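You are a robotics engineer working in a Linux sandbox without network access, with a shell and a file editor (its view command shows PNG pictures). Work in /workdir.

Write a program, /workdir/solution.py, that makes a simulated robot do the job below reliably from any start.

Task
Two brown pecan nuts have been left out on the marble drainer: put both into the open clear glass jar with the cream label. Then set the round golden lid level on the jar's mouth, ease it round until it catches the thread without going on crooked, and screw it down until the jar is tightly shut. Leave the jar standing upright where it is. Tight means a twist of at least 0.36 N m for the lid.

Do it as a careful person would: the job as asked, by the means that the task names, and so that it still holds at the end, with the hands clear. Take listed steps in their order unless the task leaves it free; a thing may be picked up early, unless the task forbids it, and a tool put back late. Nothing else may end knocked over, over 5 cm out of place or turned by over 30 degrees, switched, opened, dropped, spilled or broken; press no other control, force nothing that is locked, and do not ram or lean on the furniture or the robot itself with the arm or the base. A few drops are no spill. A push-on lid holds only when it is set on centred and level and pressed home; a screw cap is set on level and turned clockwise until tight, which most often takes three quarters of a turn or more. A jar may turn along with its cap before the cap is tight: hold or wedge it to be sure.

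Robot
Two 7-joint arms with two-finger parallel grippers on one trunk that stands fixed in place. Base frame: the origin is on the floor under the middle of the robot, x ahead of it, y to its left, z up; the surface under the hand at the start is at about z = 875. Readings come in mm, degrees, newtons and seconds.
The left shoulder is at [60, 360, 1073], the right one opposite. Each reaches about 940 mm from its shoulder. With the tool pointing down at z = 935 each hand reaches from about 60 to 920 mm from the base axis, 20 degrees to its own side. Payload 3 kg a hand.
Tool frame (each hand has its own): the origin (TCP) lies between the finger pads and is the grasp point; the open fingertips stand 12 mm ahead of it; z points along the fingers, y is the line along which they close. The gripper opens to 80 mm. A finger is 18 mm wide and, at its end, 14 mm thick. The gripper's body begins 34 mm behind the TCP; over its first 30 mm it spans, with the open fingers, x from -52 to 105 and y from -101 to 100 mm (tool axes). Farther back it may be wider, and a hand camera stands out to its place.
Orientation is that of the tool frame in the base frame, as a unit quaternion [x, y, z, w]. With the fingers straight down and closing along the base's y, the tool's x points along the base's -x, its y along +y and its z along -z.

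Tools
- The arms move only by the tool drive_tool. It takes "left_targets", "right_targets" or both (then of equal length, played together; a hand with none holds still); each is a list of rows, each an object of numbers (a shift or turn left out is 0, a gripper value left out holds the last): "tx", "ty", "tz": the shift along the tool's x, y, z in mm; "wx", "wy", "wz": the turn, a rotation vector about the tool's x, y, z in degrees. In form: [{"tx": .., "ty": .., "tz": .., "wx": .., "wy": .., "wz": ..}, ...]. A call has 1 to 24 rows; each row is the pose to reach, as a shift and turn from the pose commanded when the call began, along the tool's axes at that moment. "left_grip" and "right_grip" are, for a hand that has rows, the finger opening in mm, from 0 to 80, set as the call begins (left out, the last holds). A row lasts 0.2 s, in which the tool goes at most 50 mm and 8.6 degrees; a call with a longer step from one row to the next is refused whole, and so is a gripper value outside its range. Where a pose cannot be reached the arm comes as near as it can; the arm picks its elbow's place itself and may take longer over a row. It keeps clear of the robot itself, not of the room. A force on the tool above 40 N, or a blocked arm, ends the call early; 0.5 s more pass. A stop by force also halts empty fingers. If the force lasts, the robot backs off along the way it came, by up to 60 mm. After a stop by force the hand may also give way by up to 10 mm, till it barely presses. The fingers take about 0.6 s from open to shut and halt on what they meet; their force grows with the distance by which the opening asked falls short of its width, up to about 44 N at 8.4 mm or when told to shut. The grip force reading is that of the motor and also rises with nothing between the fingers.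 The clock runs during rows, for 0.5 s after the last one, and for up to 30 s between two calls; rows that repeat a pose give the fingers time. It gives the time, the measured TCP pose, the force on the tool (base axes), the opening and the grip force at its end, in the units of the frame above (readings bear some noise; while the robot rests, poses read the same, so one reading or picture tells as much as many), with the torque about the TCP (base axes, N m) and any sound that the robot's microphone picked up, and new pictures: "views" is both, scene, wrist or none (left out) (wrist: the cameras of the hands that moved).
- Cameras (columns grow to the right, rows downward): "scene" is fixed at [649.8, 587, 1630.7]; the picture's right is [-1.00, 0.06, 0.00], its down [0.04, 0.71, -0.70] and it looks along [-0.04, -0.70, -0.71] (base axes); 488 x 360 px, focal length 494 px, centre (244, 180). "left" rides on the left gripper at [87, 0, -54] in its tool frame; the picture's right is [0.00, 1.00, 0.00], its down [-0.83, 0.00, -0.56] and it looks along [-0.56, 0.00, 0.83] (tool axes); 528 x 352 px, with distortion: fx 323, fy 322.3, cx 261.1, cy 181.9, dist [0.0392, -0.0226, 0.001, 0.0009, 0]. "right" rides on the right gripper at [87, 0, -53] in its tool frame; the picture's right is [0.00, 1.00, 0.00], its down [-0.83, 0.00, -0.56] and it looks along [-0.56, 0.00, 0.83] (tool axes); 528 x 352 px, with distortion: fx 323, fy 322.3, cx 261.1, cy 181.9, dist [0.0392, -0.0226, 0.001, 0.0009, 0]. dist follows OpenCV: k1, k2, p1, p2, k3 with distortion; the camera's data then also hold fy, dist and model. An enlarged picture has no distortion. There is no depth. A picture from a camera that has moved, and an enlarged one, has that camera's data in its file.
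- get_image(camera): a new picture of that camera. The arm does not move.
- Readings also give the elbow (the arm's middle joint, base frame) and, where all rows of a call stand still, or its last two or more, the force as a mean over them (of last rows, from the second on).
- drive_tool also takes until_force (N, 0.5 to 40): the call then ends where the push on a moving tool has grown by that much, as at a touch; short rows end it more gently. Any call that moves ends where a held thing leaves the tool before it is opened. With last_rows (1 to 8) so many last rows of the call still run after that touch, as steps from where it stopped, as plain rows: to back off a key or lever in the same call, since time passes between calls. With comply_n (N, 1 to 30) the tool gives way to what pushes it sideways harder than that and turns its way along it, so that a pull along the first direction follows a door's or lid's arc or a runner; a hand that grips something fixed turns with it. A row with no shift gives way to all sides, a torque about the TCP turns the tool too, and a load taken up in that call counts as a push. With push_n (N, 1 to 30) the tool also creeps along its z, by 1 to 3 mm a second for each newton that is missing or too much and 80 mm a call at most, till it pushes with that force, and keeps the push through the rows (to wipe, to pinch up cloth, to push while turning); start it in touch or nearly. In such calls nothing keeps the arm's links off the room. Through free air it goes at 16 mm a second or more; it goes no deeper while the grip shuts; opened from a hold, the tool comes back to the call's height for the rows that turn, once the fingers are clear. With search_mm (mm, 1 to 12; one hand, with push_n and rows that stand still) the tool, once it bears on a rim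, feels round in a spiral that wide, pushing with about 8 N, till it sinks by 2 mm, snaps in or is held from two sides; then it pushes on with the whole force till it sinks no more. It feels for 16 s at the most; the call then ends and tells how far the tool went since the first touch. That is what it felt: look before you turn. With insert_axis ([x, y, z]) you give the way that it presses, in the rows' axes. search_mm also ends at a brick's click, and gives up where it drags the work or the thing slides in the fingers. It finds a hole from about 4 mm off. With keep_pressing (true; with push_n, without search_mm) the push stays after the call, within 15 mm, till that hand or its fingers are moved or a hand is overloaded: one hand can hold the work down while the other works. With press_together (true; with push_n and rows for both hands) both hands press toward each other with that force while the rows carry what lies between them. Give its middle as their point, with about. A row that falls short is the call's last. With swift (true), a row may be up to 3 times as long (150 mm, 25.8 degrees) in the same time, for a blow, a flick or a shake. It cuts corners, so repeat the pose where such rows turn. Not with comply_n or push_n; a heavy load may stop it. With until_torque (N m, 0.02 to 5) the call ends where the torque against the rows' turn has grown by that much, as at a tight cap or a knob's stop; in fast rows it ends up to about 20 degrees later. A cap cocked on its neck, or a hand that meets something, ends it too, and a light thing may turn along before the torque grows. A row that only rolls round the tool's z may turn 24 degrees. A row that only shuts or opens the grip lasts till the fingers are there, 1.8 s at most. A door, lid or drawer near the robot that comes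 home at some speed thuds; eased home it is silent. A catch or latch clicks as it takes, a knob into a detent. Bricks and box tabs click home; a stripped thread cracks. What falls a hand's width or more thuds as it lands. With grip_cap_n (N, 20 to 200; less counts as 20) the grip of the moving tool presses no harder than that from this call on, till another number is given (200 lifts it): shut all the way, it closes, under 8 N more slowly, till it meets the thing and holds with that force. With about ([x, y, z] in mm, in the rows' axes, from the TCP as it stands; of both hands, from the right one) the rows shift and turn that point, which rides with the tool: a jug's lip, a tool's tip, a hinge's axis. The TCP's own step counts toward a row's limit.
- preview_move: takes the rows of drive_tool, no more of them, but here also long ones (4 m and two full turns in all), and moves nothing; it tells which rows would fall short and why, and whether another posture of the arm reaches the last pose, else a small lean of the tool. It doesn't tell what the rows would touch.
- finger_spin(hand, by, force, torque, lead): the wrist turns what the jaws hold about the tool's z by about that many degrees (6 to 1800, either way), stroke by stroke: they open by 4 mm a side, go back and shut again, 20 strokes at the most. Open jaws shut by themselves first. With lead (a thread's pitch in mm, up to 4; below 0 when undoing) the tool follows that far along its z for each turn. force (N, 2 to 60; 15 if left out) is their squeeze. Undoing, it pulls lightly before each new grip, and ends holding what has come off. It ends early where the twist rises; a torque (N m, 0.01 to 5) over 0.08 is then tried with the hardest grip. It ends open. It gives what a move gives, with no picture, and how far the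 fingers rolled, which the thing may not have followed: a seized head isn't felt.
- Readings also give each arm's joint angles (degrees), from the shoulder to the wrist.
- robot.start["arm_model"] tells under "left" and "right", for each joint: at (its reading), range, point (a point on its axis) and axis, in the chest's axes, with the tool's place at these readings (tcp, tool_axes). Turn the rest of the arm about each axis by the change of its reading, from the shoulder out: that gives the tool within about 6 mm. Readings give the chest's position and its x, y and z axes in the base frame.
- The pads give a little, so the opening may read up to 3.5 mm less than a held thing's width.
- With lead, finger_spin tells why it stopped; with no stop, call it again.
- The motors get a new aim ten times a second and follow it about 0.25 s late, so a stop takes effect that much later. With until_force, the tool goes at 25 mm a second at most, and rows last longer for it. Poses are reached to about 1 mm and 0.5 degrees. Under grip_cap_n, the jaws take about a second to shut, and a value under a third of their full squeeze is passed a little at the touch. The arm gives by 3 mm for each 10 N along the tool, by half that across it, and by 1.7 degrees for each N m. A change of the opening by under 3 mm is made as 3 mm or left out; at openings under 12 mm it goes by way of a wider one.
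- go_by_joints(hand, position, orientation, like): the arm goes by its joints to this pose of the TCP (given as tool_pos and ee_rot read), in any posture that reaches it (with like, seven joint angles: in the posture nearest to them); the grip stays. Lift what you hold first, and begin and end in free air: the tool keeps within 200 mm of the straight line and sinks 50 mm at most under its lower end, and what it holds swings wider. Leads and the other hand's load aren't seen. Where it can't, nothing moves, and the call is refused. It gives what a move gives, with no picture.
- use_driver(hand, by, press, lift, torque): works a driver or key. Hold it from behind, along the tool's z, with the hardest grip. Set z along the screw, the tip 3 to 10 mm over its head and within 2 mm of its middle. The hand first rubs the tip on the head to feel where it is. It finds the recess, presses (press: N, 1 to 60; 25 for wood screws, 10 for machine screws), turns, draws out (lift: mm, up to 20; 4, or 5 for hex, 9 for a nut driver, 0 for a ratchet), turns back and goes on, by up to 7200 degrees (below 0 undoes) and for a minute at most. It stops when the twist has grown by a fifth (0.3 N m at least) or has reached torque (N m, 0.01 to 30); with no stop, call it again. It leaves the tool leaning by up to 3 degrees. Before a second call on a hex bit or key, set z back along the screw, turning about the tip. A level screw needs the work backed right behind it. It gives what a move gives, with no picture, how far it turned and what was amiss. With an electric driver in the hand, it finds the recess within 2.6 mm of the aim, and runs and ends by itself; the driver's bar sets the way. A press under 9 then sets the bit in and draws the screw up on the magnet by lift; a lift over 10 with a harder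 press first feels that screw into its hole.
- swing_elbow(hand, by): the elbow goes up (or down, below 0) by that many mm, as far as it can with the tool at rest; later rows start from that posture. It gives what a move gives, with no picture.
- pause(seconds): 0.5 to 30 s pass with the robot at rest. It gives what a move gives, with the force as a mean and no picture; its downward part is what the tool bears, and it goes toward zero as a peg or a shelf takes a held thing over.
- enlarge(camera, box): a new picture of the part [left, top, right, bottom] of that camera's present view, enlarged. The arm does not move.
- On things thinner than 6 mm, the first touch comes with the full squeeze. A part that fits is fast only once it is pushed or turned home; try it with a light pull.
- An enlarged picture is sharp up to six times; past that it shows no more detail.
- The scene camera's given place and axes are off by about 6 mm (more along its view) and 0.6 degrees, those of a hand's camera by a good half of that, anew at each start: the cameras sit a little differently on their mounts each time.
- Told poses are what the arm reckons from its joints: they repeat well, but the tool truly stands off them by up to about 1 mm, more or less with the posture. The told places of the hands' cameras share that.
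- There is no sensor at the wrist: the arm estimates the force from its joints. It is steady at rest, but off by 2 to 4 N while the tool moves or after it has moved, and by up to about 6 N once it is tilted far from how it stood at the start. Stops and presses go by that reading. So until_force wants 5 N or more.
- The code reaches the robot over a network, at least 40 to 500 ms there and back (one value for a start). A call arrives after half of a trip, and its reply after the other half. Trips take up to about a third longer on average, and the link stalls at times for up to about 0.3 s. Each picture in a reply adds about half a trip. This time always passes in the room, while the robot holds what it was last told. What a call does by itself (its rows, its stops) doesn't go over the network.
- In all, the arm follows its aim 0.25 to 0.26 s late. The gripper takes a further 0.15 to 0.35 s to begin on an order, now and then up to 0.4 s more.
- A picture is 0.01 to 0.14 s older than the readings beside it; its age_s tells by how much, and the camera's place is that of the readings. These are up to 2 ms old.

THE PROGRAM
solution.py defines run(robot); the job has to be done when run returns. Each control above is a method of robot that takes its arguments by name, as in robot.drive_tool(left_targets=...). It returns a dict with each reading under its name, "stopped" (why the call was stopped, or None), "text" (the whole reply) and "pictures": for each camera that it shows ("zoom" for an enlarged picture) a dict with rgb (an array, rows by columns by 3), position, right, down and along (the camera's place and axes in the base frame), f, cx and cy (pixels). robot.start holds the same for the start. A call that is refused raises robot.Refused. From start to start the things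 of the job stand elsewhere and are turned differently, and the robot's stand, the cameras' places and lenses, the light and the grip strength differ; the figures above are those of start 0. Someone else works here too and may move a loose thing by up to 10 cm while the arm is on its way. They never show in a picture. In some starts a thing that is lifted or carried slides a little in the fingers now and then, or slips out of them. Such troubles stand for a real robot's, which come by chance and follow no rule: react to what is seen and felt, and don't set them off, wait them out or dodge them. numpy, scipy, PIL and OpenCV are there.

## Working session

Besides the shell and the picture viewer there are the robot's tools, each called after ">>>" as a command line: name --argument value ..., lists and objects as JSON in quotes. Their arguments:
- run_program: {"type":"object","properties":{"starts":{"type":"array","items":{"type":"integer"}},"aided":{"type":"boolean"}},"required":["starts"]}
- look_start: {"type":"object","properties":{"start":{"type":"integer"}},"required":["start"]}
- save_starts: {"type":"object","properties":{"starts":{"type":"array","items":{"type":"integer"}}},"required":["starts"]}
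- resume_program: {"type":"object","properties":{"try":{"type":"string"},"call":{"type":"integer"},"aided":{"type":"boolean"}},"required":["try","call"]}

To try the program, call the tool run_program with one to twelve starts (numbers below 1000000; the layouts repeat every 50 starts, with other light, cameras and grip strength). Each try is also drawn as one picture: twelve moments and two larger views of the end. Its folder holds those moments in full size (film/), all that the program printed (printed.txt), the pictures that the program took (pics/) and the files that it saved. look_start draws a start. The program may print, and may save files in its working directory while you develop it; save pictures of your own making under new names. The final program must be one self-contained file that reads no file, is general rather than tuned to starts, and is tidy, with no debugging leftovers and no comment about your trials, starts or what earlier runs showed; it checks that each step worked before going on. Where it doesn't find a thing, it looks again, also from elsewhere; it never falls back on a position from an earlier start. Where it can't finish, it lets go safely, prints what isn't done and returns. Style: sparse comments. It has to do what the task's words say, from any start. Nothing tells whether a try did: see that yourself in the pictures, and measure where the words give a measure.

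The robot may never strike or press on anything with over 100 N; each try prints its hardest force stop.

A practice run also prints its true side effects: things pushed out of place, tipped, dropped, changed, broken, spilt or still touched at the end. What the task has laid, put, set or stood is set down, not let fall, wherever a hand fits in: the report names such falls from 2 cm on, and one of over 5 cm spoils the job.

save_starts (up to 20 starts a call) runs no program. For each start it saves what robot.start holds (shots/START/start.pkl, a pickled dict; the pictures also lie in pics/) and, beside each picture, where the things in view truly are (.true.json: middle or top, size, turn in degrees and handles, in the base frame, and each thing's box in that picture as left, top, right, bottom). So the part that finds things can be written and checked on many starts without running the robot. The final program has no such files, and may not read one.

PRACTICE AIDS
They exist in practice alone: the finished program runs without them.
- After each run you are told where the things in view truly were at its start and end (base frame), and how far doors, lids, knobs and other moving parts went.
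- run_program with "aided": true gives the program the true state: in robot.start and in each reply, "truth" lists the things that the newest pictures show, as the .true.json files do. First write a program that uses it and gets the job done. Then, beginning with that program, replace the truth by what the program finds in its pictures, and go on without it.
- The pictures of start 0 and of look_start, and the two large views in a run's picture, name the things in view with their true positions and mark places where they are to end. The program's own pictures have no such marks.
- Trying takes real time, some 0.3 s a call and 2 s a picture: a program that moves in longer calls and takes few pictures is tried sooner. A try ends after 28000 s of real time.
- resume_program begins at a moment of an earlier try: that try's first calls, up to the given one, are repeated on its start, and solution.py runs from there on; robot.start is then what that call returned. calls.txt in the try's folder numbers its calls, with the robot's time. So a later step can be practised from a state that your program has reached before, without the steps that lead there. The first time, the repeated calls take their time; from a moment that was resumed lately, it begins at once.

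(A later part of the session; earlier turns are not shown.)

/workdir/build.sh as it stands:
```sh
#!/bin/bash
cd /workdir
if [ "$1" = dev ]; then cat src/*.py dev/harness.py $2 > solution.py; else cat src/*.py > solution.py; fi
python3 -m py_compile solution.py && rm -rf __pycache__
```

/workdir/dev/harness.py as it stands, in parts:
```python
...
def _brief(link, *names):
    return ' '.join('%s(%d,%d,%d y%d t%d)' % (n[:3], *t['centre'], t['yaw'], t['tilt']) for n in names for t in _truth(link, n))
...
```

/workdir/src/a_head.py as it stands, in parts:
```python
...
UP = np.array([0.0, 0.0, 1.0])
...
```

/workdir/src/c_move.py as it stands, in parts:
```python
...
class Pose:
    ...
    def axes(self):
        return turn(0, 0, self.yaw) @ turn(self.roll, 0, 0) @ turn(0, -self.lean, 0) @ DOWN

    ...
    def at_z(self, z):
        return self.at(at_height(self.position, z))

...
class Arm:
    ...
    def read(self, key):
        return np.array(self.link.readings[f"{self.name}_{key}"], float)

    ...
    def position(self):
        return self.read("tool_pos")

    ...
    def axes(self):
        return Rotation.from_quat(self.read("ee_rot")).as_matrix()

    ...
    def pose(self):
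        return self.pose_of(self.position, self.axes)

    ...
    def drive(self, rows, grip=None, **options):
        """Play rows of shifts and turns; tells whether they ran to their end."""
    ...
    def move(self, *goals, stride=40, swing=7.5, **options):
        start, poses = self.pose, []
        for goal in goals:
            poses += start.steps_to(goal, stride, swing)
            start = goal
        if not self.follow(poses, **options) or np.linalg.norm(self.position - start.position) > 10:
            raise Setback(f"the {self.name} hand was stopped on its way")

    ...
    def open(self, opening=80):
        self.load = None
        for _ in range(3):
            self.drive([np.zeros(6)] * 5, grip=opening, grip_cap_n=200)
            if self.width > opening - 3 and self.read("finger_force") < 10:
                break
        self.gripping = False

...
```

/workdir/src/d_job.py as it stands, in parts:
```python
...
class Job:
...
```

>>> run_program --starts '[0,1,2,3,4,5,6,7,8,9,14,15]' --aided true

```text
start 0: the program ran to its end; ended at 306 s after 140 calls; force stops 0; side effects: none; picture: runs/029_start0/film.png
truly, at the start (base frame, mm): pecan nut middle [615.0, -36.0, 887.0], turned 151.0 degrees; biscuit jar middle [565.0, 59.0, 929.0], turned 92.0 degrees; pecan nut middle [752.0, 144.0, 887.0], turned -4.0 degrees; front right pan grate middle [515.0, 539.0, 886.0], turned -90.0 degrees; front right burner cap middle [515.0, 539.0, 887.0], turned -90.0 degrees; spare wall tap middle [839.0, 56.0, 1162.0], turned to 0.0 degrees (shut 0.0, open 120.0)
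truly, at the end (base frame, mm): pecan nut middle [578.0, 67.0, 890.0], turned 165.0 degrees; biscuit jar middle [573.0, 59.0, 929.0], turned 107.0 degrees; pecan nut middle [572.0, 40.0, 893.0], turned -40.0 degrees; lid middle [573.0, 59.0, 979.0], turned 12.0 degrees; spare wall tap middle [839.0, 56.0, 1162.0], turned to 0.0 degrees (shut 0.0, open 120.0); dish sponge middle [848.0, 185.0, 913.0]; sponge caddy middle [855.0, 175.0, 896.0], turned -86.0 degrees; blue sink cloth middle [855.0, -67.0, 877.0], its own corners [[816.0, 68.0, 876.0], [796.0, -190.0, 876.0], [800.0, -191.0, 878.0], [826.0, 65.0, 881.0]], 51% lying open; dish soap bottle middle [904.0, 71.0, 967.0], turned -80.0 degrees
truly, parts that move: spare wall tap turns from 0 (shut) to 120 (open) degrees: 0 at the start, 0 to 0 on the way, 0 at the end; oven lamp switch turns from 0 (shut) to 30 (open) degrees: -0 at the start, -0 to -0 on the way, -0 at the end
Both nuts are in the jar and its lid is tight.
   stroke twist 0.63 turned 267 [568.   60.2 979.9] lid(573,59,979 y11 t0) bis(573,59,929 y106 t0)
seat tries 1 cpu 9.4 wall 789

start 1: the program ran to its end; ended at 272 s after 151 calls; force stops 0; side effects: none; picture: runs/029_start1/film.png
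truly, at the start (base frame, mm): pecan nut middle [685.0, -153.0, 887.0], turned 162.0 degrees; biscuit jar middle [480.0, -100.0, 930.0], turned 84.0 degrees; pecan nut middle [701.0, 97.0, 887.0], turned -50.0 degrees; lid middle [650.0, -20.0, 882.0], turned -90.0 degrees; dish sponge middle [798.0, 185.0, 913.0]; dish soap bottle middle [854.0, 71.0, 967.0], turned -80.0 degrees; sponge caddy middle [805.0, 175.0, 896.0], turned -86.0 degrees; blue sink cloth middle [805.0, -66.0, 877.0], its own corners [[766.0, 69.0, 876.0], [746.0, -190.0, 876.0], [750.0, -191.0, 878.0], [776.0, 65.0, 881.0]], 51% lying open
truly, at the end (base frame, mm): biscuit jar middle [480.0, -100.0, 929.0], turned 87.0 degrees; pecan nut middle [471.0, -111.0, 890.0], turned -101.0 degrees; lid middle [480.0, -100.0, 979.0], turned 13.0 degrees; spare wall tap middle [789.0, 56.0, 1162.0], turned to 0.0 degrees (shut 0.0, open 120.0); blue sink cloth middle [805.0, -66.0, 877.0], its own corners [[766.0, 69.0, 876.0], [746.0, -190.0, 876.0], [750.0, -191.0, 878.0], [776.0, 65.0, 881.0]], 51% lying open
truly, parts that move: front right burner knob turns from 0 (shut) to 160 (open) degrees: 0 at the start, 0 to 0 on the way, 0 at the end; back right burner knob turns from 0 (shut) to 160 (open) degrees: 0 at the start, 0 to 0 on the way, 0 at the end; oven knob turns from 0 (shut) to 170 (open) degrees: 0 at the start, 0 to 0 on the way, 0 at the end; back left burner knob turns from 0 (shut) to 160 (open) degrees: 0 at the start, 0 to 0 on the way, 0 at the end; spare wall tap turns from 0 (shut) to 120 (open) degrees: 0 at the start, 0 to 0 on the way, 0 at the end
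Both nuts are in the jar and its lid is tight.
   stroke twist 0.68 turned 264 [ 480.4 -100.3  983.1] lid(480,-100,979 y12 t0) bis(480,-100,929 y87 t0)
seat tries 1 cpu 10.1 wall 732

start 2: the program ran to its end; ended at 277 s after 131 calls; force stops 0; side effects: none; picture: runs/029_start2/film.png
truly, at the start (base frame, mm): pecan nut middle [691.0, -112.0, 887.0], turned 153.0 degrees; biscuit jar middle [479.0, 115.0, 930.0], turned -138.0 degrees; pecan nut middle [629.0, 162.0, 887.0], turned -61.0 degrees; front right pan grate middle [465.0, 539.0, 886.0], turned -90.0 degrees; front right burner cap middle [465.0, 539.0, 887.0], turned -90.0 degrees; back right pan grate middle [685.0, 539.0, 886.0], turned -90.0 degrees; back right burner cap middle [685.0, 539.0, 887.0], turned -90.0 degrees; dish sponge middle [798.0, 185.0, 913.0]
truly, at the end (base frame, mm): biscuit jar middle [483.0, 112.0, 929.0], turned -135.0 degrees; pecan nut middle [492.0, 115.0, 890.0], turned -66.0 degrees; lid middle [483.0, 112.0, 979.0], turned 16.0 degrees; spare wall tap middle [789.0, 56.0, 1162.0], turned to 0.0 degrees (shut 0.0, open 120.0); dish sponge middle [798.0, 185.0, 913.0]; sponge caddy middle [805.0, 175.0, 896.0], turned -86.0 degrees
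truly, parts that move: sink tap turns from 0 (shut) to 120 (open) degrees: 0 at the start, 0 to 0 on the way, 0 at the end; oven lamp switch turns from 0 (shut) to 30 (open) degrees: -0 at the start, -0 to -0 on the way, -0 at the end; spare wall tap turns from 0 (shut) to 120 (open) degrees: 0 at the start, 0 to 0 on the way, 0 at the end
Both nuts are in the jar and its lid is tight.
   stroke twist 0.69 turned 265 [482.1 112.8 978.2] lid(483,112,979 y15 t0) bis(483,112,929 y-136 t0)
seat tries 1 cpu 9.2 wall 757

start 3: the program ran to its end; ended at 328 s after 165 calls; force stops 0; side effects: none; picture: runs/029_start3/film.png
truly, at the start (base frame, mm): pecan nut middle [644.0, -267.0, 887.0], turned 139.0 degrees; biscuit jar middle [499.0, -34.0, 929.0], turned 113.0 degrees; pecan nut middle [522.0, 152.0, 887.0], turned -105.0 degrees; sink tap middle [744.0, -562.0, 1176.0], turned to 0.0 degrees (shut 0.0, open 120.0); lid middle [650.0, -70.0, 882.0], turned -90.0 degrees
truly, at the end (base frame, mm): pecan nut middle [490.0, -41.0, 890.0], turned 85.0 degrees; biscuit jar middle [509.0, -35.0, 929.0], turned 110.0 degrees; pecan nut middle [517.0, -38.0, 890.0], turned -100.0 degrees; lid middle [509.0, -35.0, 979.0], turned 71.0 degrees; spare wall tap middle [789.0, 6.0, 1162.0], turned to 0.0 degrees (shut 0.0, open 120.0); blue sink cloth middle [805.0, -116.0, 877.0], its own corners [[766.0, 19.0, 876.0], [746.0, -240.0, 876.0], [750.0, -241.0, 878.0], [776.0, 15.0, 881.0]], 51% lying open; sink tap middle [744.0, -562.0, 1176.0], turned to 0.0 degrees (shut 0.0, open 120.0); dish sponge middle [798.0, 135.0, 913.0]; sponge caddy middle [805.0, 125.0, 896.0], turned -86.0 degrees; dish soap bottle middle [854.0, 21.0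, 967.0], turned -80.0 degrees
truly, parts that move: sink tap turns from 0 (shut) to 120 (open) degrees: 0 at the start, 0 to 0 on the way, 0 at the end; glass stove lid turns from 0 (shut) to 93 (open) degrees: -0 at the start, -0 to -0 on the way, -0 at the end; spare wall tap turns from 0 (shut) to 120 (open) degrees: 0 at the start, 0 to 0 on the way, 0 at the end
While screwing the lid tight: the right hand was stopped on its way.
Both nuts are in the jar and its lid is tight.
   stroke twist 0.54 turned 288 [508.7 -35.5 982.2] lid(509,-35,979 y70 t0) bis(509,-35,929 y109 t0)
seat tries 1 cpu 9.9 wall 881

start 4: the program ran to its end; ended at 310 s after 138 calls; force stops 0; side effects: none; picture: runs/029_start4/film.png
truly, at the start (base frame, mm): pecan nut middle [621.0, -247.0, 887.0], turned 57.0 degrees; biscuit jar middle [530.0, 44.0, 930.0], turned -119.0 degrees; pecan nut middle [773.0, 71.0, 887.0], turned 56.0 degrees; spare wall tap middle [839.0, 56.0, 1162.0], turned to 0.0 degrees (shut 0.0, open 120.0); lid middle [700.0, -20.0, 882.0], turned -90.0 degrees; blue sink cloth middle [855.0, -67.0, 877.0], its own corners [[816.0, 68.0, 876.0], [796.0, -190.0, 876.0], [800.0, -191.0, 878.0], [826.0, 65.0, 881.0]], 51% lying open; front right pan grate middle [515.0, 539.0, 886.0], turned -90.0 degrees
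truly, at the end (base frame, mm): pecan nut middle [549.0, 61.0, 899.0], turned -112.0 degrees; biscuit jar middle [534.0, 45.0, 929.0], turned -106.0 degrees; pecan nut middle [525.0, 42.0, 890.0], turned 81.0 degrees; lid middle [534.0, 45.0, 979.0], turned 13.0 degrees; front right burner knob middle [370.0, 497.0, 878.0], turned to 0.0 degrees (shut 0.0, open 160.0); back right burner knob middle [370.0, 582.0, 878.0], turned to 0.0 degrees (shut 0.0, open 160.0); front right pan grate middle [515.0, 539.0, 886.0], turned -90.0 degrees; front right burner cap middle [515.0, 539.0, 887.0], turned -90.0 degrees; oven knob middle [370.0, 665.0, 878.0], turned to 0.0 degrees (shut 0.0, open 170.0); spare wall tap middle [839.0, 56.0, 1162.0], turned to 0.0 degrees (shut 0.0, open 120.0); back left burner knob middle [370.0, 747.0, 878.0], turned to 0.0 degrees (shut 0.0, open 160.0); dish sponge middle [848.0, 185.0, 913.0]
truly, parts that move: spare wall tap turns from 0 (shut) to 120 (open) degrees: 0 at the start, 0 to 0 on the way, 0 at the end; front right burner knob turns from 0 (shut) to 160 (open) degrees: 0 at the start, 0 to 0 on the way, 0 at the end; back right burner knob turns from 0 (shut) to 160 (open) degrees: 0 at the start, 0 to 0 on the way, 0 at the end; oven knob turns from 0 (shut) to 170 (open) degrees: 0 at the start, 0 to 0 on the way, 0 at the end; back left burner knob turns from 0 (shut) to 160 (open) degrees: 0 at the start, 0 to 0 on the way, 0 at the end; oven lamp switch turns from 0 (shut) to 30 (open) degrees: -0 at the start, -0 to -0 on the way, -0 at the end
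Both nuts are in the jar and its lid is tight.
   stroke twist 0.82 turned 289 [533.4  44.6 979.7] lid(535,44,979 y10 t0) bis(535,44,929 y-108 t0)
seat tries 1 cpu 10.3 wall 804

start 5: the program ran to its end; ended at 303 s after 177 calls; force stops 0; side effects: none; picture: runs/029_start5/film.png
truly, at the start (base frame, mm): pecan nut middle [585.0, -258.0, 887.0], turned 177.0 degrees; biscuit jar middle [545.0, -76.0, 929.0], turned 46.0 degrees; pecan nut middle [685.0, 156.0, 887.0], turned -135.0 degrees; spare wall tap middle [789.0, 6.0, 1162.0], turned to 0.0 degrees (shut 0.0, open 120.0); sink tap middle [744.0, -562.0, 1176.0], turned to 0.0 degrees (shut 0.0, open 120.0); lid middle [650.0, -70.0, 882.0], turned -90.0 degrees; dish sponge middle [798.0, 135.0, 913.0]
truly, at the end (base frame, mm): pecan nut middle [544.0, -64.0, 890.0], turned 169.0 degrees; biscuit jar middle [544.0, -73.0, 929.0], turned 45.0 degrees; pecan nut middle [552.0, -92.0, 890.0], turned -168.0 degrees; lid middle [544.0, -73.0, 979.0], turned -1.0 degrees; spare wall tap middle [789.0, 6.0, 1162.0], turned to 0.0 degrees (shut 0.0, open 120.0); blue sink cloth middle [805.0, -117.0, 877.0], its own corners [[766.0, 18.0, 876.0], [746.0, -240.0, 876.0], [750.0, -241.0, 878.0], [776.0, 15.0, 881.0]], 51% lying open; dish soap bottle middle [854.0, 21.0, 967.0], turned -80.0 degrees; dish sponge middle [798.0, 135.0, 913.0]; sponge caddy middle [805.0, 125.0, 896.0], turned -86.0 degrees; sink tap middle [744.0, -562.0, 1176.0], turned to 0.0 degrees (shut 0.0, open 120.0)
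truly, parts that move: spare wall tap turns from 0 (shut) to 120 (open) degrees: 0 at the start, 0 to 0 on the way, 0 at the end; sink tap turns from 0 (shut) to 120 (open) degrees: 0 at the start, 0 to 0 on the way, 0 at the end; oven lamp switch turns from 0 (shut) to 30 (open) degrees: -0 at the start, -0 to -0 on the way, -0 at the end; front right burner knob turns from 0 (shut) to 160 (open) degrees: 0 at the start, 0 to 0 on the way, 0 at the end; back right burner knob turns from 0 (shut) to 160 (open) degrees: 0 at the start, 0 to 0 on the way, 0 at the end; oven knob turns from 0 (shut) to 170 (open) degrees: 0 at the start, 0 to 0 on the way, 0 at the end; glass stove lid turns from 0 (shut) to 93 (open) degrees: -0 at the start, -0 to -0 on the way, -0 at the end
Both nuts are in the jar and its lid is tight.
   stroke twist 0.66 turned 277 [541.5 -73.1 984.3] lid(544,-74,979 y-3 t0) bis(544,-74,929 y43 t0)
seat tries 1 cpu 11.4 wall 935

start 6: the program ran to its end; ended at 284 s after 144 calls; force stops 0; side effects: none; picture: runs/029_start6/film.png
truly, at the start (base frame, mm): pecan nut middle [703.0, -124.0, 887.0], turned -6.0 degrees; biscuit jar middle [503.0, -86.0, 929.0], turned 135.0 degrees; pecan nut middle [722.0, 63.0, 887.0], turned 13.0 degrees; spare wall tap middle [789.0, 56.0, 1162.0], turned to 0.0 degrees (shut 0.0, open 120.0); sink tap middle [744.0, -512.0, 1176.0], turned to 0.0 degrees (shut 0.0, open 120.0)
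truly, at the end (base frame, mm): pecan nut middle [513.0, -72.0, 890.0], turned 19.0 degrees; biscuit jar middle [505.0, -87.0, 929.0], turned 135.0 degrees; pecan nut middle [512.0, -104.0, 890.0], turned -15.0 degrees; lid middle [505.0, -87.0, 979.0], turned -1.0 degrees; spare wall tap middle [789.0, 56.0, 1162.0], turned to 0.0 degrees (shut 0.0, open 120.0); sink tap middle [744.0, -512.0, 1176.0], turned to 0.0 degrees (shut 0.0, open 120.0); blue sink cloth middle [805.0, -67.0, 877.0], its own corners [[766.0, 68.0, 876.0], [746.0, -190.0, 876.0], [750.0, -191.0, 878.0], [776.0, 65.0, 881.0]], 51% lying open
truly, parts that move: spare wall tap turns from 0 (shut) to 120 (open) degrees: 0 at the start, 0 to 0 on the way, 0 at the end; sink tap turns from 0 (shut) to 120 (open) degrees: 0 at the start, 0 to 0 on the way, 0 at the end
Both nuts are in the jar and its lid is tight.
   stroke twist 0.80 turned 280 [505.  -86.8 983.7] lid(505,-87,979 y-3 t0) bis(505,-87,929 y133 t0)
seat tries 1 cpu 9.1 wall 836

start 7: the program ran to its end; ended at 317 s after 140 calls; force stops 0; side effects: none; picture: runs/029_start7/film.png
truly, at the start (base frame, mm): pecan nut middle [606.0, -190.0, 887.0], turned 82.0 degrees; biscuit jar middle [462.0, 26.0, 929.0], turned 72.0 degrees; pecan nut middle [587.0, 122.0, 887.0], turned -45.0 degrees; spare wall tap middle [739.0, 106.0, 1162.0], turned to 0.0 degrees (shut 0.0, open 120.0); sink tap middle [694.0, -462.0, 1176.0], turned to 0.0 degrees (shut 0.0, open 120.0); dish sponge middle [748.0, 235.0, 913.0]; lid middle [600.0, 30.0, 882.0], turned -90.0 degrees; dish soap bottle middle [804.0, 121.0, 967.0], turned -80.0 degrees; sponge caddy middle [755.0, 225.0, 896.0], turned -86.0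 degrees
truly, at the end (base frame, mm): pecan nut middle [482.0, 34.0, 890.0], turned 133.0 degrees; biscuit jar middle [465.0, 28.0, 929.0], turned 75.0 degrees; pecan nut middle [453.0, 24.0, 890.0], turned -43.0 degrees; lid middle [465.0, 28.0, 979.0], turned 5.0 degrees; front right burner knob middle [270.0, 547.0, 878.0], turned to 0.0 degrees (shut 0.0, open 160.0); front right pan grate middle [415.0, 589.0, 886.0], turned -90.0 degrees; front right burner cap middle [415.0, 589.0, 887.0], turned -90.0 degrees; back right burner knob middle [270.0, 632.0, 878.0], turned to 0.0 degrees (shut 0.0, open 160.0); spare wall tap middle [739.0, 106.0, 1162.0], turned to 0.0 degrees (shut 0.0, open 120.0); blue sink cloth middle [755.0, -17.0, 877.0], its own corners [[716.0, 118.0, 876.0], [696.0, -140.0, 876.0], [700.0, -141.0, 878.0], [726.0, 115.0, 881.0]], 51% lying open; oven knob middle [270.0, 715.0, 878.0], turned to 0.0 degrees (shut 0.0, open 170.0); dish sponge middle [748.0, 235.0, 913.0]; dish soap bottle middle [804.0, 121.0, 967.0], turned -80.0 degrees
truly, parts that move: spare wall tap turns from 0 (shut) to 120 (open) degrees: 0 at the start, 0 to 0 on the way, 0 at the end; sink tap turns from 0 (shut) to 120 (open) degrees: 0 at the start, 0 to 0 on the way, 0 at the end; front right burner knob turns from 0 (shut) to 160 (open) degrees: 0 at the start, 0 to 0 on the way, 0 at the end; back right burner knob turns from 0 (shut) to 160 (open) degrees: 0 at the start, 0 to 0 on the way, 0 at the end; oven knob turns from 0 (shut) to 170 (open) degrees: 0 at the start, 0 to 0 on the way, 0 at the end
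Both nuts are in the jar and its lid is tight.
   stroke twist 0.66 turned 273 [465.   27.7 977.9] lid(465,28,979 y4 t0) bis(465,28,929 y74 t0)
seat tries 1 cpu 8.9 wall 921

start 8: the program ran to its end; ended at 260 s after 137 calls; force stops 0; side effects: none; picture: runs/029_start8/film.png
truly, at the start (base frame, mm): pecan nut middle [656.0, -256.0, 887.0], turned 1.0 degrees; biscuit jar middle [518.0, -107.0, 929.0], turned 162.0 degrees; pecan nut middle [720.0, 139.0, 887.0], turned -90.0 degrees; spare wall tap middle [789.0, 56.0, 1162.0], turned to 0.0 degrees (shut 0.0, open 120.0); dish sponge middle [798.0, 185.0, 913.0]; lid middle [650.0, -20.0, 882.0], turned -90.0 degrees; sponge caddy middle [805.0, 175.0, 896.0], turned -86.0 degrees; dish soap bottle middle [854.0, 71.0, 967.0], turned -80.0 degrees
truly, at the end (base frame, mm): pecan nut middle [522.0, -90.0, 890.0], turned 34.0 degrees; biscuit jar middle [524.0, -107.0, 929.0], turned 165.0 degrees; pecan nut middle [530.0, -123.0, 894.0], turned 121.0 degrees; lid middle [524.0, -107.0, 979.0], turned 11.0 degrees; blue sink cloth middle [805.0, -66.0, 877.0], its own corners [[766.0, 69.0, 876.0], [746.0, -190.0, 876.0], [750.0, -191.0, 878.0], [776.0, 65.0, 881.0]], 51% lying open
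truly, parts that move: spare wall tap turns from 0 (shut) to 120 (open) degrees: 0 at the start, 0 to 0 on the way, 0 at the end; front right burner knob turns from 0 (shut) to 160 (open) degrees: 0 at the start, 0 to 0 on the way, 0 at the end; oven lamp switch turns from 0 (shut) to 30 (open) degrees: -0 at the start, -0 to -0 on the way, -0 at the end
Both nuts are in the jar and its lid is tight.
   stroke twist 0.65 turned 270 [ 522.2 -106.9  978.1] lid(523,-108,979 y10 t0) bis(523,-108,929 y164 t0)
seat tries 1 cpu 10.3 wall 660

start 9: the program ran to its end; ended at 269 s after 135 calls; force stops 0; side effects: none; picture: runs/029_start9/film.png
truly, at the start (base frame, mm): pecan nut middle [613.0, -184.0, 887.0], turned -61.0 degrees; biscuit jar middle [584.0, -82.0, 929.0], turned -91.0 degrees; pecan nut middle [750.0, 128.0, 887.0], turned -31.0 degrees; spare wall tap middle [839.0, 56.0, 1162.0], turned to 0.0 degrees (shut 0.0, open 120.0); sink tap middle [794.0, -512.0, 1176.0], turned to 0.0 degrees (shut 0.0, open 120.0); dish sponge middle [848.0, 185.0, 913.0]; lid middle [700.0, -20.0, 882.0], turned -90.0 degrees; sponge caddy middle [855.0, 175.0, 896.0], turned -86.0 degrees; dish soap bottle middle [904.0, 71.0, 967.0], turned -80.0 degrees
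truly, at the end (base frame, mm): pecan nut middle [595.0, -67.0, 890.0], turned -85.0 degrees; biscuit jar middle [593.0, -83.0, 929.0], turned -72.0 degrees; pecan nut middle [596.0, -100.0, 890.0], turned 6.0 degrees; lid middle [593.0, -83.0, 979.0], turned 25.0 degrees; spare wall tap middle [839.0, 56.0, 1162.0], turned to 0.0 degrees (shut 0.0, open 120.0); blue sink cloth middle [855.0, -67.0, 877.0], its own corners [[816.0, 68.0, 876.0], [796.0, -190.0, 876.0], [800.0, -191.0, 878.0], [826.0, 65.0, 881.0]], 51% lying open; dish soap bottle middle [904.0, 71.0, 967.0], turned -80.0 degrees
truly, parts that move: spare wall tap turns from 0 (shut) to 120 (open) degrees: 0 at the start, 0 to 0 on the way, 0 at the end; sink tap turns from 0 (shut) to 120 (open) degrees: 0 at the start, 0 to 0 on the way, 0 at the end
Both nuts are in the jar and its lid is tight.
   stroke twist 0.66 turned 268 [589.4 -81.6 981. ] lid(592,-83,979 y24 t0) bis(592,-83,929 y-73 t0)
seat tries 1 cpu 9.1 wall 772

start 14: the program ran to its end; ended at 317 s after 167 calls; force stops 0; side effects: none; picture: runs/029_start14/film.png
truly, at the start (base frame, mm): pecan nut middle [697.0, -77.0, 887.0], turned 45.0 degrees; biscuit jar middle [566.0, 128.0, 929.0], turned 165.0 degrees; pecan nut middle [640.0, 269.0, 887.0], turned -120.0 degrees; spare wall tap middle [789.0, 106.0, 1162.0], turned to 0.0 degrees (shut 0.0, open 120.0); front right pan grate middle [465.0, 589.0, 886.0], turned -90.0 degrees; lid middle [650.0, 30.0, 882.0], turned -90.0 degrees; front right burner cap middle [465.0, 589.0, 887.0], turned -90.0 degrees; front right burner knob middle [320.0, 547.0, 878.0], turned to 0.0 degrees (shut 0.0, open 160.0)
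truly, at the end (base frame, mm): pecan nut middle [554.0, 135.0, 890.0], turned 73.0 degrees; biscuit jar middle [562.0, 128.0, 929.0], turned 166.0 degrees; pecan nut middle [580.0, 133.0, 890.0], turned -105.0 degrees; lid middle [562.0, 128.0, 979.0], turned 3.0 degrees; spare wall tap middle [789.0, 106.0, 1162.0], turned to 0.0 degrees (shut 0.0, open 120.0); front right burner knob middle [320.0, 547.0, 878.0], turned to 0.0 degrees (shut 0.0, open 160.0); dish sponge middle [798.0, 235.0, 913.0]; front right pan grate middle [465.0, 589.0, 886.0], turned -90.0 degrees; front right burner cap middle [465.0, 589.0, 887.0], turned -90.0 degrees; back right burner knob middle [320.0, 632.0, 878.0], turned to 0.0 degrees (shut 0.0, open 160.0); sponge caddy middle [805.0, 225.0, 896.0], turned -86.0 degrees; dish soap bottle middle [854.0, 121.0, 967.0], turned -80.0 degrees; blue sink cloth middle [805.0, -16.0, 877.0], its own corners [[766.0, 119.0, 876.0], [746.0, -140.0, 876.0], [750.0, -141.0, 878.0], [776.0, 115.0, 881.0]], 51% lying open; oven knob middle [320.0, 715.0, 878.0], turned to 0.0 degrees (shut 0.0, open 170.0)
truly, parts that move: spare wall tap turns from 0 (shut) to 120 (open) degrees: 0 at the start, 0 to 0 on the way, 0 at the end; front right burner knob turns from 0 (shut) to 160 (open) degrees: 0 at the start, 0 to 0 on the way, 0 at the end; back right burner knob turns from 0 (shut) to 160 (open) degrees: 0 at the start, 0 to 0 on the way, 0 at the end; oven knob turns from 0 (shut) to 170 (open) degrees: 0 at the start, 0 to 0 on the way, 0 at the end; oven lamp switch turns from 0 (shut) to 30 (open) degrees: -0 at the start, -0 to -0 on the way, -0 at the end; glass stove lid turns from 0 (shut) to 93 (open) degrees: -0 at the start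, -0 to -0 on the way, -0 at the end
Both nuts are in the jar and its lid is tight.
   stroke twist 0.64 turned 271 [562.2 127.2 981.5] lid(562,127,979 y2 t0) bis(562,127,929 y165 t0)
seat tries 1 cpu 10.3 wall 855

start 15: the program ran to its end; ended at 259 s after 142 calls; force stops 0; side effects: none; picture: runs/029_start15/film.png
truly, at the start (base frame, mm): pecan nut middle [636.0, -242.0, 887.0], turned -77.0 degrees; biscuit jar middle [486.0, -198.0, 929.0], turned -83.0 degrees; pecan nut middle [658.0, 67.0, 887.0], turned -36.0 degrees; spare wall tap middle [789.0, 6.0, 1162.0], turned to 0.0 degrees (shut 0.0, open 120.0); sink tap middle [744.0, -562.0, 1176.0], turned to 0.0 degrees (shut 0.0, open 120.0); lid middle [650.0, -70.0, 882.0], turned -90.0 degrees
truly, at the end (base frame, mm): pecan nut middle [483.0, -201.0, 890.0], turned -59.0 degrees; biscuit jar middle [492.0, -198.0, 929.0], turned -71.0 degrees; pecan nut middle [506.0, -183.0, 890.0], turned -68.0 degrees; lid middle [492.0, -198.0, 979.0], turned 12.0 degrees; sink tap middle [744.0, -562.0, 1176.0], turned to 0.0 degrees (shut 0.0, open 120.0); blue sink cloth middle [805.0, -116.0, 877.0], its own corners [[766.0, 19.0, 876.0], [746.0, -240.0, 876.0], [750.0, -241.0, 878.0], [776.0, 15.0, 881.0]], 51% lying open; spare wall tap middle [789.0, 6.0, 1162.0], turned to 0.0 degrees (shut 0.0, open 120.0)
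truly, parts that move: spare wall tap turns from 0 (shut) to 120 (open) degrees: 0 at the start, 0 to 0 on the way, 0 at the end; sink tap turns from 0 (shut) to 120 (open) degrees: 0 at the start, 0 to 0 on the way, 0 at the end
Both nuts are in the jar and its lid is tight.
   stroke twist 0.62 turned 275 [ 489.2 -198.2  980. ] lid(492,-199,979 y10 t0) bis(492,-199,929 y-73 t0)
seat tries 1 cpu 8.3 wall 700
```

```bash
cd /workdir; cat > dev/jarmoves.py <<'EOF'
import sys, re, glob
for run in sorted(glob.glob('/workdir/runs/%s*' % sys.argv[1])):
    print('==', run.split('/')[-1])
    last = {}
    for line in open(run + '/track.txt'):
        head = line[:line.index(' w')+6]
        for name, x, y, z, yaw, t in re.findall(r'(bis)\((-?\d+),(-?\d+),(-?\d+) y(-?\d+) t(\d+)\)', line):
            v = tuple(map(int, (x, y, z, yaw, t)))
            if name in last:
                o = last[name]
                if abs(v[0]-o[0]) > 2 or abs(v[1]-o[1]) > 2 or abs(v[3]-o[3]) > 3 or abs(v[4]-o[4]) > 1: print('  ', head, o, '->', v)
            last[name] = v
EOF
python3 dev/jarmoves.py 029
```

```text
== 029_start0
   #105 t=222.6 drive l [564.  54. 987.] w64.7 (567, 59, 929, 91, 0) -> (575, 61, 930, 110, 1)
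== 029_start1
   #105 t=187.5 drive r [484. -97. 987.] w66.8 (481, -100, 929, 84, 1) -> (478, -102, 931, 89, 3)
== 029_start14
   #107 t=209.8 drive l [566. 133. 987.] w66.2 (562, 128, 929, 164, 0) -> (557, 128, 930, 170, 1)
   #108 t=211.8 drive l [562. 127. 984.] w80.0 (557, 128, 930, 170, 1) -> (562, 129, 930, 167, 1)
== 029_start15
   #100 t=172.1 drive r [ 489. -199.  987.] w67.2 (490, -199, 929, -82, 0) -> (492, -197, 929, -69, 0)
== 029_start2
   #88 t=174.9 drive r [476. 112. 955.] w79.7 (481, 114, 929, -138, 1) -> (483, 112, 929, -144, 0)
   #97 t=196.8 drive l [482. 112. 984.] w67.6 (483, 112, 929, -144, 0) -> (483, 112, 929, -134, 0)
== 029_start3
   #104 t=193.4 drive r [507. -29. 990.] w57.6 (502, -34, 929, 111, 0) -> (494, -42, 932, 111, 8)
   #105 t=196.2 drive r [510. -26. 990.] w79.7 (494, -42, 932, 111, 8) -> (502, -35, 931, 112, 5)
   #111 t=208.8 drive l [494. -34. 955.] w80.0 (502, -35, 931, 112, 4) -> (508, -34, 929, 113, 0)
== 029_start4
   #76 t=167.4 drive l [534.  44. 990.] w80.1 (532, 44, 930, -119, 2) -> (530, 44, 929, -119, 0)
   #98 t=217.5 drive l [533.  44. 987.] w66.4 (532, 45, 929, -116, 0) -> (535, 46, 929, -101, 0)
== 029_start5
   #109 t=195.0 drive r [545. -71. 987.] w66.8 (543, -74, 929, 46, 0) -> (540, -76, 930, 48, 2)
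   #110 t=198.1 drive r [548. -69. 987.] w79.7 (540, -76, 930, 48, 2) -> (544, -73, 929, 47, 1)
== 029_start6
   #97 t=188.3 drive r [502. -91. 989.] w63.8 (505, -87, 929, 135, 0) -> (510, -83, 932, 141, 7)
   #98 t=191.8 drive r [500. -94. 989.] w79.8 (510, -83, 932, 141, 7) -> (505, -87, 931, 139, 5)
   #103 t=203.4 drive r [504. -86. 987.] w67.0 (505, -87, 931, 139, 4) -> (506, -87, 929, 139, 1)
== 029_start7
   #105 t=229.0 drive l [464.  28. 984.] w67.6 (464, 28, 929, 73, 0) -> (465, 29, 929, 77, 0)
== 029_start8
   #80 t=144.8 drive r [ 520. -106.  990.] w67.2 (518, -107, 929, 162, 0) -> (521, -107, 929, 162, 0)
   #104 t=189.4 drive r [ 522. -107.  985.] w67.6 (522, -108, 929, 160, 0) -> (523, -107, 929, 168, 0)
== 029_start9
   #92 t=171.2 drive l [579. -82. 955.] w80.0 (586, -84, 929, -91, 0) -> (589, -82, 929, -86, 0)
   #101 t=192.5 drive r [586. -86. 987.] w65.5 (589, -82, 929, -86, 0) -> (597, -79, 930, -69, 2)
   #102 t=195.4 drive r [585. -86. 987.] w79.6 (597, -79, 930, -69, 2) -> (593, -82, 929, -71, 1)
```

```bash
cd /workdir && grep -n -B22 -A25 "While" runs/029_start3/log.txt | cut -c1-230
```

```text
31-#64 t=122.0 look r [ 650.  -70. 1023.] y15 l-0 w79 q3 30: lid[0.6 0.5 0.5](0.85)
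32-   plan_grasp right [650.6 -69.5 890. ] 15 0 80 room 20.2
33-#67 t=127.7 look r [651. -69. 935.] y15 l0 w79 q3 27: lid[0.1 0.4 0.5](0.94)
34-   shut right [650.2 -69.5 890.4] 66.2 42.1
35-#73 t=137.9 look r [ 528.  -26. 1031.] y15 l12 w66 q3 34: ring[0.7 0.7](0.88)
36-   #73 fit in set_lid_on lid[0.  0.8 0.2](0.35) moved [0.2 0.4 0.3] tilt [  3.2 -11.2]
37-   follow hook True [-0.  -0.   0.3] [-0.5 -0.8 -0.4] lid(490,-36,991 y-90 t13) bis(499,-34,929 y113 t0)
38-   follow hook True [-0.2 -0.   0.3] [ 0.9 -0.6 -0.5] lid(500,-34,991 y-89 t12) bis(500,-34,930 y113 t1)
39-   follow hook True [ 0.4 -0.  -0.3] [ 0.9 -1.   0.4] lid(502,-33,985 y-90 t0) bis(500,-34,929 y113 t1)
40-   #79 t=146.5 drive_tool ['stopped in row 3 (right hand): the force on the tool changed by as much as was asked; the commanded pose now l']
41-   follow hook False [ -0.6   0.1 -10.3] [ 0.  -1.2  0.2] lid(501,-33,982 y-90 t1) bis(501,-33,929 y113 t1)
42-   hook_on True [501.7 -33.2 990.1] lean -0 lid(501,-33,982 y-90 t1) bis(501,-33,929 y113 t1)
43-   #82 fit in check_lid cap[ 0.9  0.8 -0.5](0.94) moved [1.2 0.3 0.4] tilt [ 0.2 -0.1]
44-   change_posture left [ 411.   47. 1170.] [  58.  -26.    2.  155. -112.   69.  -46.]
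45-   #86 fit in check_lid cap[ 0.2 -0.1 -1.3](0.79) moved [-0.7 -0.9 -0.5] tilt [0.2 0. ]
46-   #90 fit in check_lid cap[ 0.7 -0.3 -0.8](0.94) moved [ 0.5 -0.2 -0. ] tilt [ 0.2 -0.1]
47-   #92 fit in check_lid cap[ 0.1 -0.4 -0.7](0.94) moved [-0.6 -0.1  0.1] tilt [ 0.2 -0.1]
48-   shut left [493.3 -34.5 955.3] 78.1 41.7
49-   #98 fit in check_lid cap[-0.4  0.3 -0.2](0.94) moved [1.5 0.6 0.6] tilt [ 0.2 -0.2]
50-   shut right [501.3 -34.2 988. ] 66.6 42.2
51-   drive y216 F [18.2 15.1  5.3] Tz -0.50 other -0.17 lid(486,-44,985 y-89 t8) bis(494,-42,932 y111 t8)
52-   stroke twist 0.00 turned 0 [506.8 -29.4 990.1] lid(486,-44,985 y-89 t8) bis(494,-42,932 y111 t8)
53:While screwing the lid tight: the right hand was stopped on its way.
54-   change_posture left [ 330.  440. 1200.] [-18. -51.   1. 143.   1.  88. -17.]
55-   change_posture left [ 411.   46. 1170.] [  58.  -26.    2.  154. -111.   68.  -46.]
56-   #118 fit in check_lid cap[-0.7 -0.8 -1. ](0.92) moved [ 5.7 -1.  -0.2] tilt [0.2 0. ]
57-   #122 fit in check_lid cap[-0.  -1.2 -1. ](0.94) moved [ 0.7 -0.4 -0.1] tilt [ 0.2 -0.1]
58-   #124 fit in check_lid cap[-0.2 -1.3 -0.7](0.94) moved [-0.1 -0.1  0.1] tilt [ 0.2 -0. ]
59-   shut left [500.9 -35.4 954.3] 78.1 42.1
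60-   #130 fit in check_lid cap[-0.1  1.1 -0.4](0.93) moved [1.  0.4 0.4] tilt [ 0.2 -0.2]
61-   shut right [508.9 -35.1 988.7] 67.2 41.9
62-   drive y216 F [-1.9 -2.5  4.9] Tz -0.15 other -0.52 lid(509,-35,982 y-1 t0) bis(509,-35,929 y111 t0)
63-   stroke twist 0.00 turned 0 [508.9 -35.4 988.6] lid(509,-35,982 y-1 t0) bis(509,-35,929 y111 t0)
64-   shut right [508.8 -35.5 988.6] 67.2 41.8
65-   drive y144 F [-1.3 -0.7  5.3] Tz -0.14 other -0.59 lid(509,-35,981 y-73 t0) bis(509,-35,929 y110 t0)
66-   stroke twist 0.00 turned 72 [508.7 -35.1 988. ] lid(509,-35,981 y-73 t0) bis(509,-35,929 y110 t0)
67-   shut right [509.2 -34.7 986.7] 66.9 41.5
68-   drive y144 F [ 0.  -3.7  3.7] Tz 0.02 other -0.68 lid(509,-35,981 y-145 t0) bis(509,-35,929 y110 t0)
69-   stroke twist 0.00 turned 144 [509.7 -35.3 985.9] lid(509,-35,981 y-145 t0) bis(509,-35,929 y110 t0)
70-   shut right [509.2 -34.9 985. ] 66.2 42.0
71-   drive y144 F [-1.4 -3.1  5.6] Tz -0.08 other -0.43 lid(509,-35,980 y143 t0) bis(509,-35,929 y110 t0)
72-   stroke twist 0.00 turned 216 [509.4 -35.1 984.2] lid(509,-35,980 y143 t0) bis(509,-35,929 y110 t0)
73-   shut right [509.1 -35.4 983.1] 66.6 42.3
74-   #152 t=306.1 drive_tool ['stopped in row 14 (right hand): the torque grew by the amount asked; the commanded pose is now the measured on']
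75-   drive y157 F [ 0.  -1.9  0. ] Tz -0.36 other -0.20 lid(509,-35,979 y84 t0) bis(509,-35,929 y110 t0)
76-   drive y155 F [-0.3 -2.3  0. ] Tz 0.35 other -0.80 lid(509,-35,979 y82 t0) bis(509,-35,929 y109 t0)
77-   drive y152 F [-0.2 -1.2 -0.2] Tz 0.45 other -0.82 lid(509,-35,979 y79 t0) bis(509,-35,929 y109 t0)
78-   drive y149 F [-0.1 -1.3  0.1] Tz 0.54 other -0.91 lid(509,-35,979 y76 t0) bis(509,-35,929 y109 t0)
```

```bash
cd /workdir && for r in runs/029_*; do echo $r; grep -A4 "hook_on" $r/log.txt | head -1 | cut -c1-200;  grep -m1 -B2 " stroke " $r/log.txt | cut -c1-200; done; sed -n 98,108p runs/029_start3/track.txt | cut -c1-120
```

```text
runs/029_start0
   hook_on True [566.1  59.1 989.3] lean 1 lid(566,59,982 y-100 t0) bis(566,59,929 y92 t0)
   shut left [566.9  59.  988.1] 67.3 44.0
   drive y-146 F [-8.9 -8.8  7. ] Tz -0.91 other 1.06 lid(576,62,983 y-80 t1) bis(575,61,930 y110 t1)
   stroke twist 0.00 turned 0 [563.8  53.5 987.1] lid(576,62,983 y-80 t1) bis(575,61,930 y110 t1)
runs/029_start1
   hook_on True [ 481.6 -100.5  990.5] lean -1 lid(482,-100,983 y-92 t1) bis(481,-100,930 y84 t1)
   shut right [ 482.1 -101.   988.4] 66.8 31.9
   drive y215 F [ 7.1 11.5  4.6] Tz -0.50 other 0.85 lid(475,-103,983 y-84 t3) bis(478,-102,931 y89 t3)
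   stroke twist 0.00 turned 0 [483.9 -97.3 987.3] lid(475,-103,983 y-84 t3) bis(478,-102,931 y89 t3)
runs/029_start14
   hook_on True [563.1 128.2 989.3] lean 1 lid(563,129,982 y-94 t0) bis(563,129,929 y164 t0)
   shut left [563.2 127.6 988.8] 67.2 44.8
   drive y-147 F [ 9.9 16.7  3.3] Tz -1.53 other 1.49 lid(556,127,983 y-86 t1) bis(557,128,930 y170 t1)
   stroke twist 0.00 turned 0 [565.9 133.3 987.1] lid(556,127,983 y-86 t1) bis(557,128,930 y170 t1)
runs/029_start15
   hook_on True [ 488.6 -198.7  989. ] lean 1 lid(489,-199,982 y-89 t0) bis(489,-199,929 y-83 t0)
   shut right [ 489.1 -198.5  987.9] 66.3 40.7
   drive y202 F [-0.9  1.3  6.7] Tz -0.95 other 1.23 lid(492,-197,982 y-72 t0) bis(492,-197,929 y-69 t0)
   stroke twist 0.00 turned 0 [ 489.1 -198.8  986.9] lid(492,-197,982 y-72 t0) bis(492,-197,929 y-69 t0)
runs/029_start2
   hook_on True [481.3 114.3 989.6] lean -2 lid(483,114,983 y-87 t2) bis(481,114,930 y-138 t2)
   shut left [482.6 112.1 988.4] 67.3 28.0
   drive y-145 F [-1.2  2.5  4.2] Tz -0.45 other 0.80 lid(483,112,982 y-80 t0) bis(483,112,929 y-134 t0)
   stroke twist 0.00 turned 0 [482.3 111.5 984.1] lid(483,112,982 y-80 t0) bis(483,112,929 y-134 t0)
runs/029_start3
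   hook_on True [501.7 -33.2 990.1] lean -0 lid(501,-33,982 y-90 t1) bis(501,-33,929 y113 t1)
   shut right [501.3 -34.2 988. ] 66.6 42.2
   drive y216 F [18.2 15.1  5.3] Tz -0.50 other -0.17 lid(486,-44,985 y-89 t8) bis(494,-42,932 y111 t8)
   stroke twist 0.00 turned 0 [506.8 -29.4 990.1] lid(486,-44,985 y-89 t8) bis(494,-42,932 y111 t8)
runs/029_start4
   hook_on True [534.2  43.6 990.2] lean -1 lid(533,44,983 y-90 t2) bis(532,44,930 y-119 t2)
   shut left [532.3  44.  988.5] 66.4 26.2
   drive y-146 F [2.2 0.  5.4] Tz -1.31 other 1.94 lid(535,46,982 y-69 t0) bis(535,46,929 y-101 t0)
   stroke twist 0.00 turned 0 [533.1  44.1 986.9] lid(535,46,982 y-69 t0) bis(535,46,929 y-101 t0)
runs/029_start5
   hook_on True [542.4 -73.7 989.5] lean 1 lid(544,-74,982 y-90 t0) bis(544,-74,929 y46 t0)
   shut right [541.9 -73.5 988.3] 66.6 28.8
   drive y213 F [10.5  7.1  4.3] Tz -0.82 other 0.67 lid(538,-77,983 y-85 t2) bis(540,-76,930 y48 t2)
   stroke twist 0.00 turned 0 [545.4 -71.  987.4] lid(538,-77,983 y-85 t2) bis(540,-76,930 y48 t2)
runs/029_start6
   hook_on True [506.7 -86.7 988.8] lean -0 lid(505,-87,982 y-91 t0) bis(505,-87,929 y135 t0)
   shut right [505.2 -87.  987.7] 66.5 42.8
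   drive y214 F [-8.  -9.7  6.7] Tz -0.49 other 0.44 lid(516,-81,985 y-82 t7) bis(510,-83,932 y141 t7)
   stroke twist 0.00 turned 0 [502.5 -90.8 989.4] lid(516,-81,985 y-82 t7) bis(510,-83,932 y141 t7)
runs/029_start7
   hook_on True [464.9  27.5 989.1] lean 0 lid(464,27,982 y-91 t0) bis(464,27,929 y72 t0)
   shut left [464.2  28.6 988.8] 66.8 21.9
   drive y-145 F [ 0.1 -3.7  4.4] Tz -0.50 other 0.53 lid(465,29,982 y-83 t0) bis(465,29,929 y77 t0)
   stroke twist 0.00 turned 0 [464.3  27.6 984.5] lid(465,29,982 y-83 t0) bis(465,29,929 y77 t0)
runs/029_start8
   hook_on True [ 520.  -106.   989.9] lean -0 lid(521,-107,982 y-88 t0) bis(521,-107,929 y162 t0)
   shut right [ 521.6 -107.3  987.9] 66.8 23.4
   drive y212 F [-2.2  2.5  3.8] Tz -0.90 other 0.81 lid(523,-107,982 y-78 t0) bis(523,-107,929 y168 t0)
   stroke twist 0.00 turned 0 [ 521.8 -106.6  984.9] lid(523,-107,982 y-78 t0) bis(523,-107,929 y168 t0)
runs/029_start9
   hook_on True [586.2 -83.6 989.5] lean 1 lid(586,-83,982 y-91 t0) bis(586,-83,929 y-91 t0)
   shut right [588.7 -82.6 988.2] 66.5 32.0
   drive y210 F [-8.7 -6.8  6.4] Tz -0.66 other 1.16 lid(598,-78,983 y-66 t2) bis(597,-79,930 y-69 t2)
   stroke twist 0.00 turned 0 [586.5 -85.6 987.2] lid(598,-78,983 y-66 t2) bis(597,-79,930 y-69 t2)
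#98 t=None get_i r [ 501.  -35. 1035.] w80.0 bis(502,-34,929 y111 t0) lid(502,-34,982 y-92 t0) pec(483,-41,890 y87 t30) 
#99 t=182.8 drive r [ 501.  -33. 1014.] w80.0 bis(502,-34,929 y111 t0) lid(502,-34,982 y-92 t0) pec(483,-41,890 y87 t30)
#100 t=183.8 drive r [ 502.  -34. 1013.] w80.0 bis(502,-34,929 y111 t0) lid(502,-34,982 y-92 t0) pec(483,-41,890 y87 t30
#101 t=184.8 drive r [ 501.  -33. 1013.] w80.0 bis(502,-34,929 y111 t0) lid(502,-34,982 y-92 t0) pec(483,-41,890 y87 t30
#102 t=186.5 drive r [501. -34. 988.] w80.0 bis(502,-34,929 y111 t0) lid(502,-34,982 y-92 t0) pec(483,-41,890 y87 t30) p
#103 t=189.1 drive r [501. -34. 988.] w66.6 bis(502,-34,929 y111 t0) lid(502,-34,982 y-92 t0) pec(483,-41,890 y87 t30) p
#104 t=193.4 drive r [507. -29. 990.] w57.6 bis(494,-42,932 y111 t8) lid(486,-44,985 y-89 t8) pec(481,-48,891 y87 t38) p
#105 t=196.2 drive r [510. -26. 990.] w79.7 bis(502,-35,931 y112 t5) lid(497,-36,984 y-71 t5) pec(487,-42,891 y88 t35) p
#106 t=197.2 drive r [493. -41. 983.] w79.7 bis(502,-35,931 y112 t5) lid(497,-36,984 y-71 t5) pec(487,-42,891 y88 t35) p
#107 t=198.6 drive r [ 494.  -41. 1024.] w79.7 bis(502,-35,931 y112 t5) lid(498,-36,984 y-71 t5) pec(487,-42,891 y88 t35
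#108 t=199.9 drive r [ 495.  -41. 1130.] w79.7 bis(502,-35,931 y112 t5) lid(498,-36,984 y-71 t5) pec(487,-41,890 y88 t35
```

```bash
cd /workdir && cat > dev/e18.py <<'EOF'

_main = run
def body(robot):
    job = Job(robot)
    L, arm = job.arms
    def say(tag): print('  ', tag, arm.position, 'y%.0f l%.0f r%.0f' % (arm.pose.yaw, arm.pose.lean, arm.pose.roll), 'F', arm.read('force'), 'T', np.round(arm.read('wrist_torque'), 2).tolist(), 'o %.2f' % L.twist, _brief(job.link, 'lid', 'biscuit jar'))
    home = arm.pose
    def trial(theta, lift):
        say('start %s' % theta)
        arm.drive([[0, 0, -lift, 0, 0, -3], [0, 0, -lift, theta, 0, -3], [0, 0, -lift, theta, 0, -3]]); say('tilted')
        axis = arm.axes.T @ -UP
        n = 0
        for k in range(4):
            rows = [np.r_[0, 0, 0, axis * a] for a in (5, 10, 15, 20, 25)]
            ok = arm.drive(rows, push_n=18, until_torque=0.45); say('turn %d %s' % (k, ok))
        arm.move(arm.pose.at_z(arm.position[2] + 6), stride=2); say('pull')
        p = arm.pose
        arm.move(replace(p, yaw=home.yaw + 5), swing=5, until_torque=0.6); say('back')
        arm.move(arm.pose.at_z(home.position[2] + 5), stride=2); say('lift')
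        arm.move(home.at_z(home.position[2] + 5), stride=2); say('home')
    trial(7, 5)
    trial(4.5, 0)
    trial(3, 0)
def run(robot): _main(robot, body)
EOF
./build.sh dev dev/e18.py
```

```text
(no output)
```

>>> resume_program --try "023_start19" --call 103 --aided true

```text
start 19: the program ran to its end; ended at 232 s after 27 calls; force stops 0; side effects: biscuit jar is still touched; biscuit jar/cap is still touched; picture: runs/030_start19/film.png
truly, at the start (base frame, mm): pecan nut middle [513.0, -136.0, 887.0], turned 126.0 degrees; biscuit jar middle [478.0, -42.0, 930.0], turned 59.0 degrees; pecan nut middle [498.0, 103.0, 887.0], turned -16.0 degrees; sink tap middle [744.0, -512.0, 1176.0], turned to 0.0 degrees (shut 0.0, open 120.0); spare wall tap middle [789.0, 56.0, 1162.0], turned to 0.0 degrees (shut 0.0, open 120.0); dish sponge middle [798.0, 185.0, 913.0]; lid middle [650.0, -20.0, 882.0], turned -90.0 degrees; dish soap bottle middle [854.0, 71.0, 967.0], turned -80.0 degrees; sponge caddy middle [805.0, 175.0, 896.0], turned -86.0 degrees
truly, at the end (base frame, mm): pecan nut middle [494.0, -42.0, 893.0], turned -3.0 degrees; biscuit jar middle [480.0, -40.0, 932.0], turned 62.0 degrees; pecan nut middle [466.0, -25.0, 897.0], turned 90.0 degrees; lid middle [480.0, -41.0, 993.0], turned -94.0 degrees; blue sink cloth middle [805.0, -66.0, 877.0], its own corners [[766.0, 69.0, 876.0], [746.0, -190.0, 876.0], [750.0, -191.0, 878.0], [776.0, 65.0, 881.0]], 51% lying open; spare wall tap middle [789.0, 56.0, 1162.0], turned to 0.0 degrees (shut 0.0, open 120.0); dish soap bottle middle [854.0, 71.0, 967.0], turned -80.0 degrees; dish sponge middle [798.0, 185.0, 913.0]; sponge caddy middle [805.0, 175.0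, 896.0], turned -86.0 degrees
truly, parts that move: sink tap turns from 0 (shut) to 120 (open) degrees: 0 at the start, 0 to 0 on the way, 0 at the end; spare wall tap turns from 0 (shut) to 120 (open) degrees: 0 at the start, 0 to 0 on the way, 0 at the end
seat tries 0 cpu 0.3 wall 282
```

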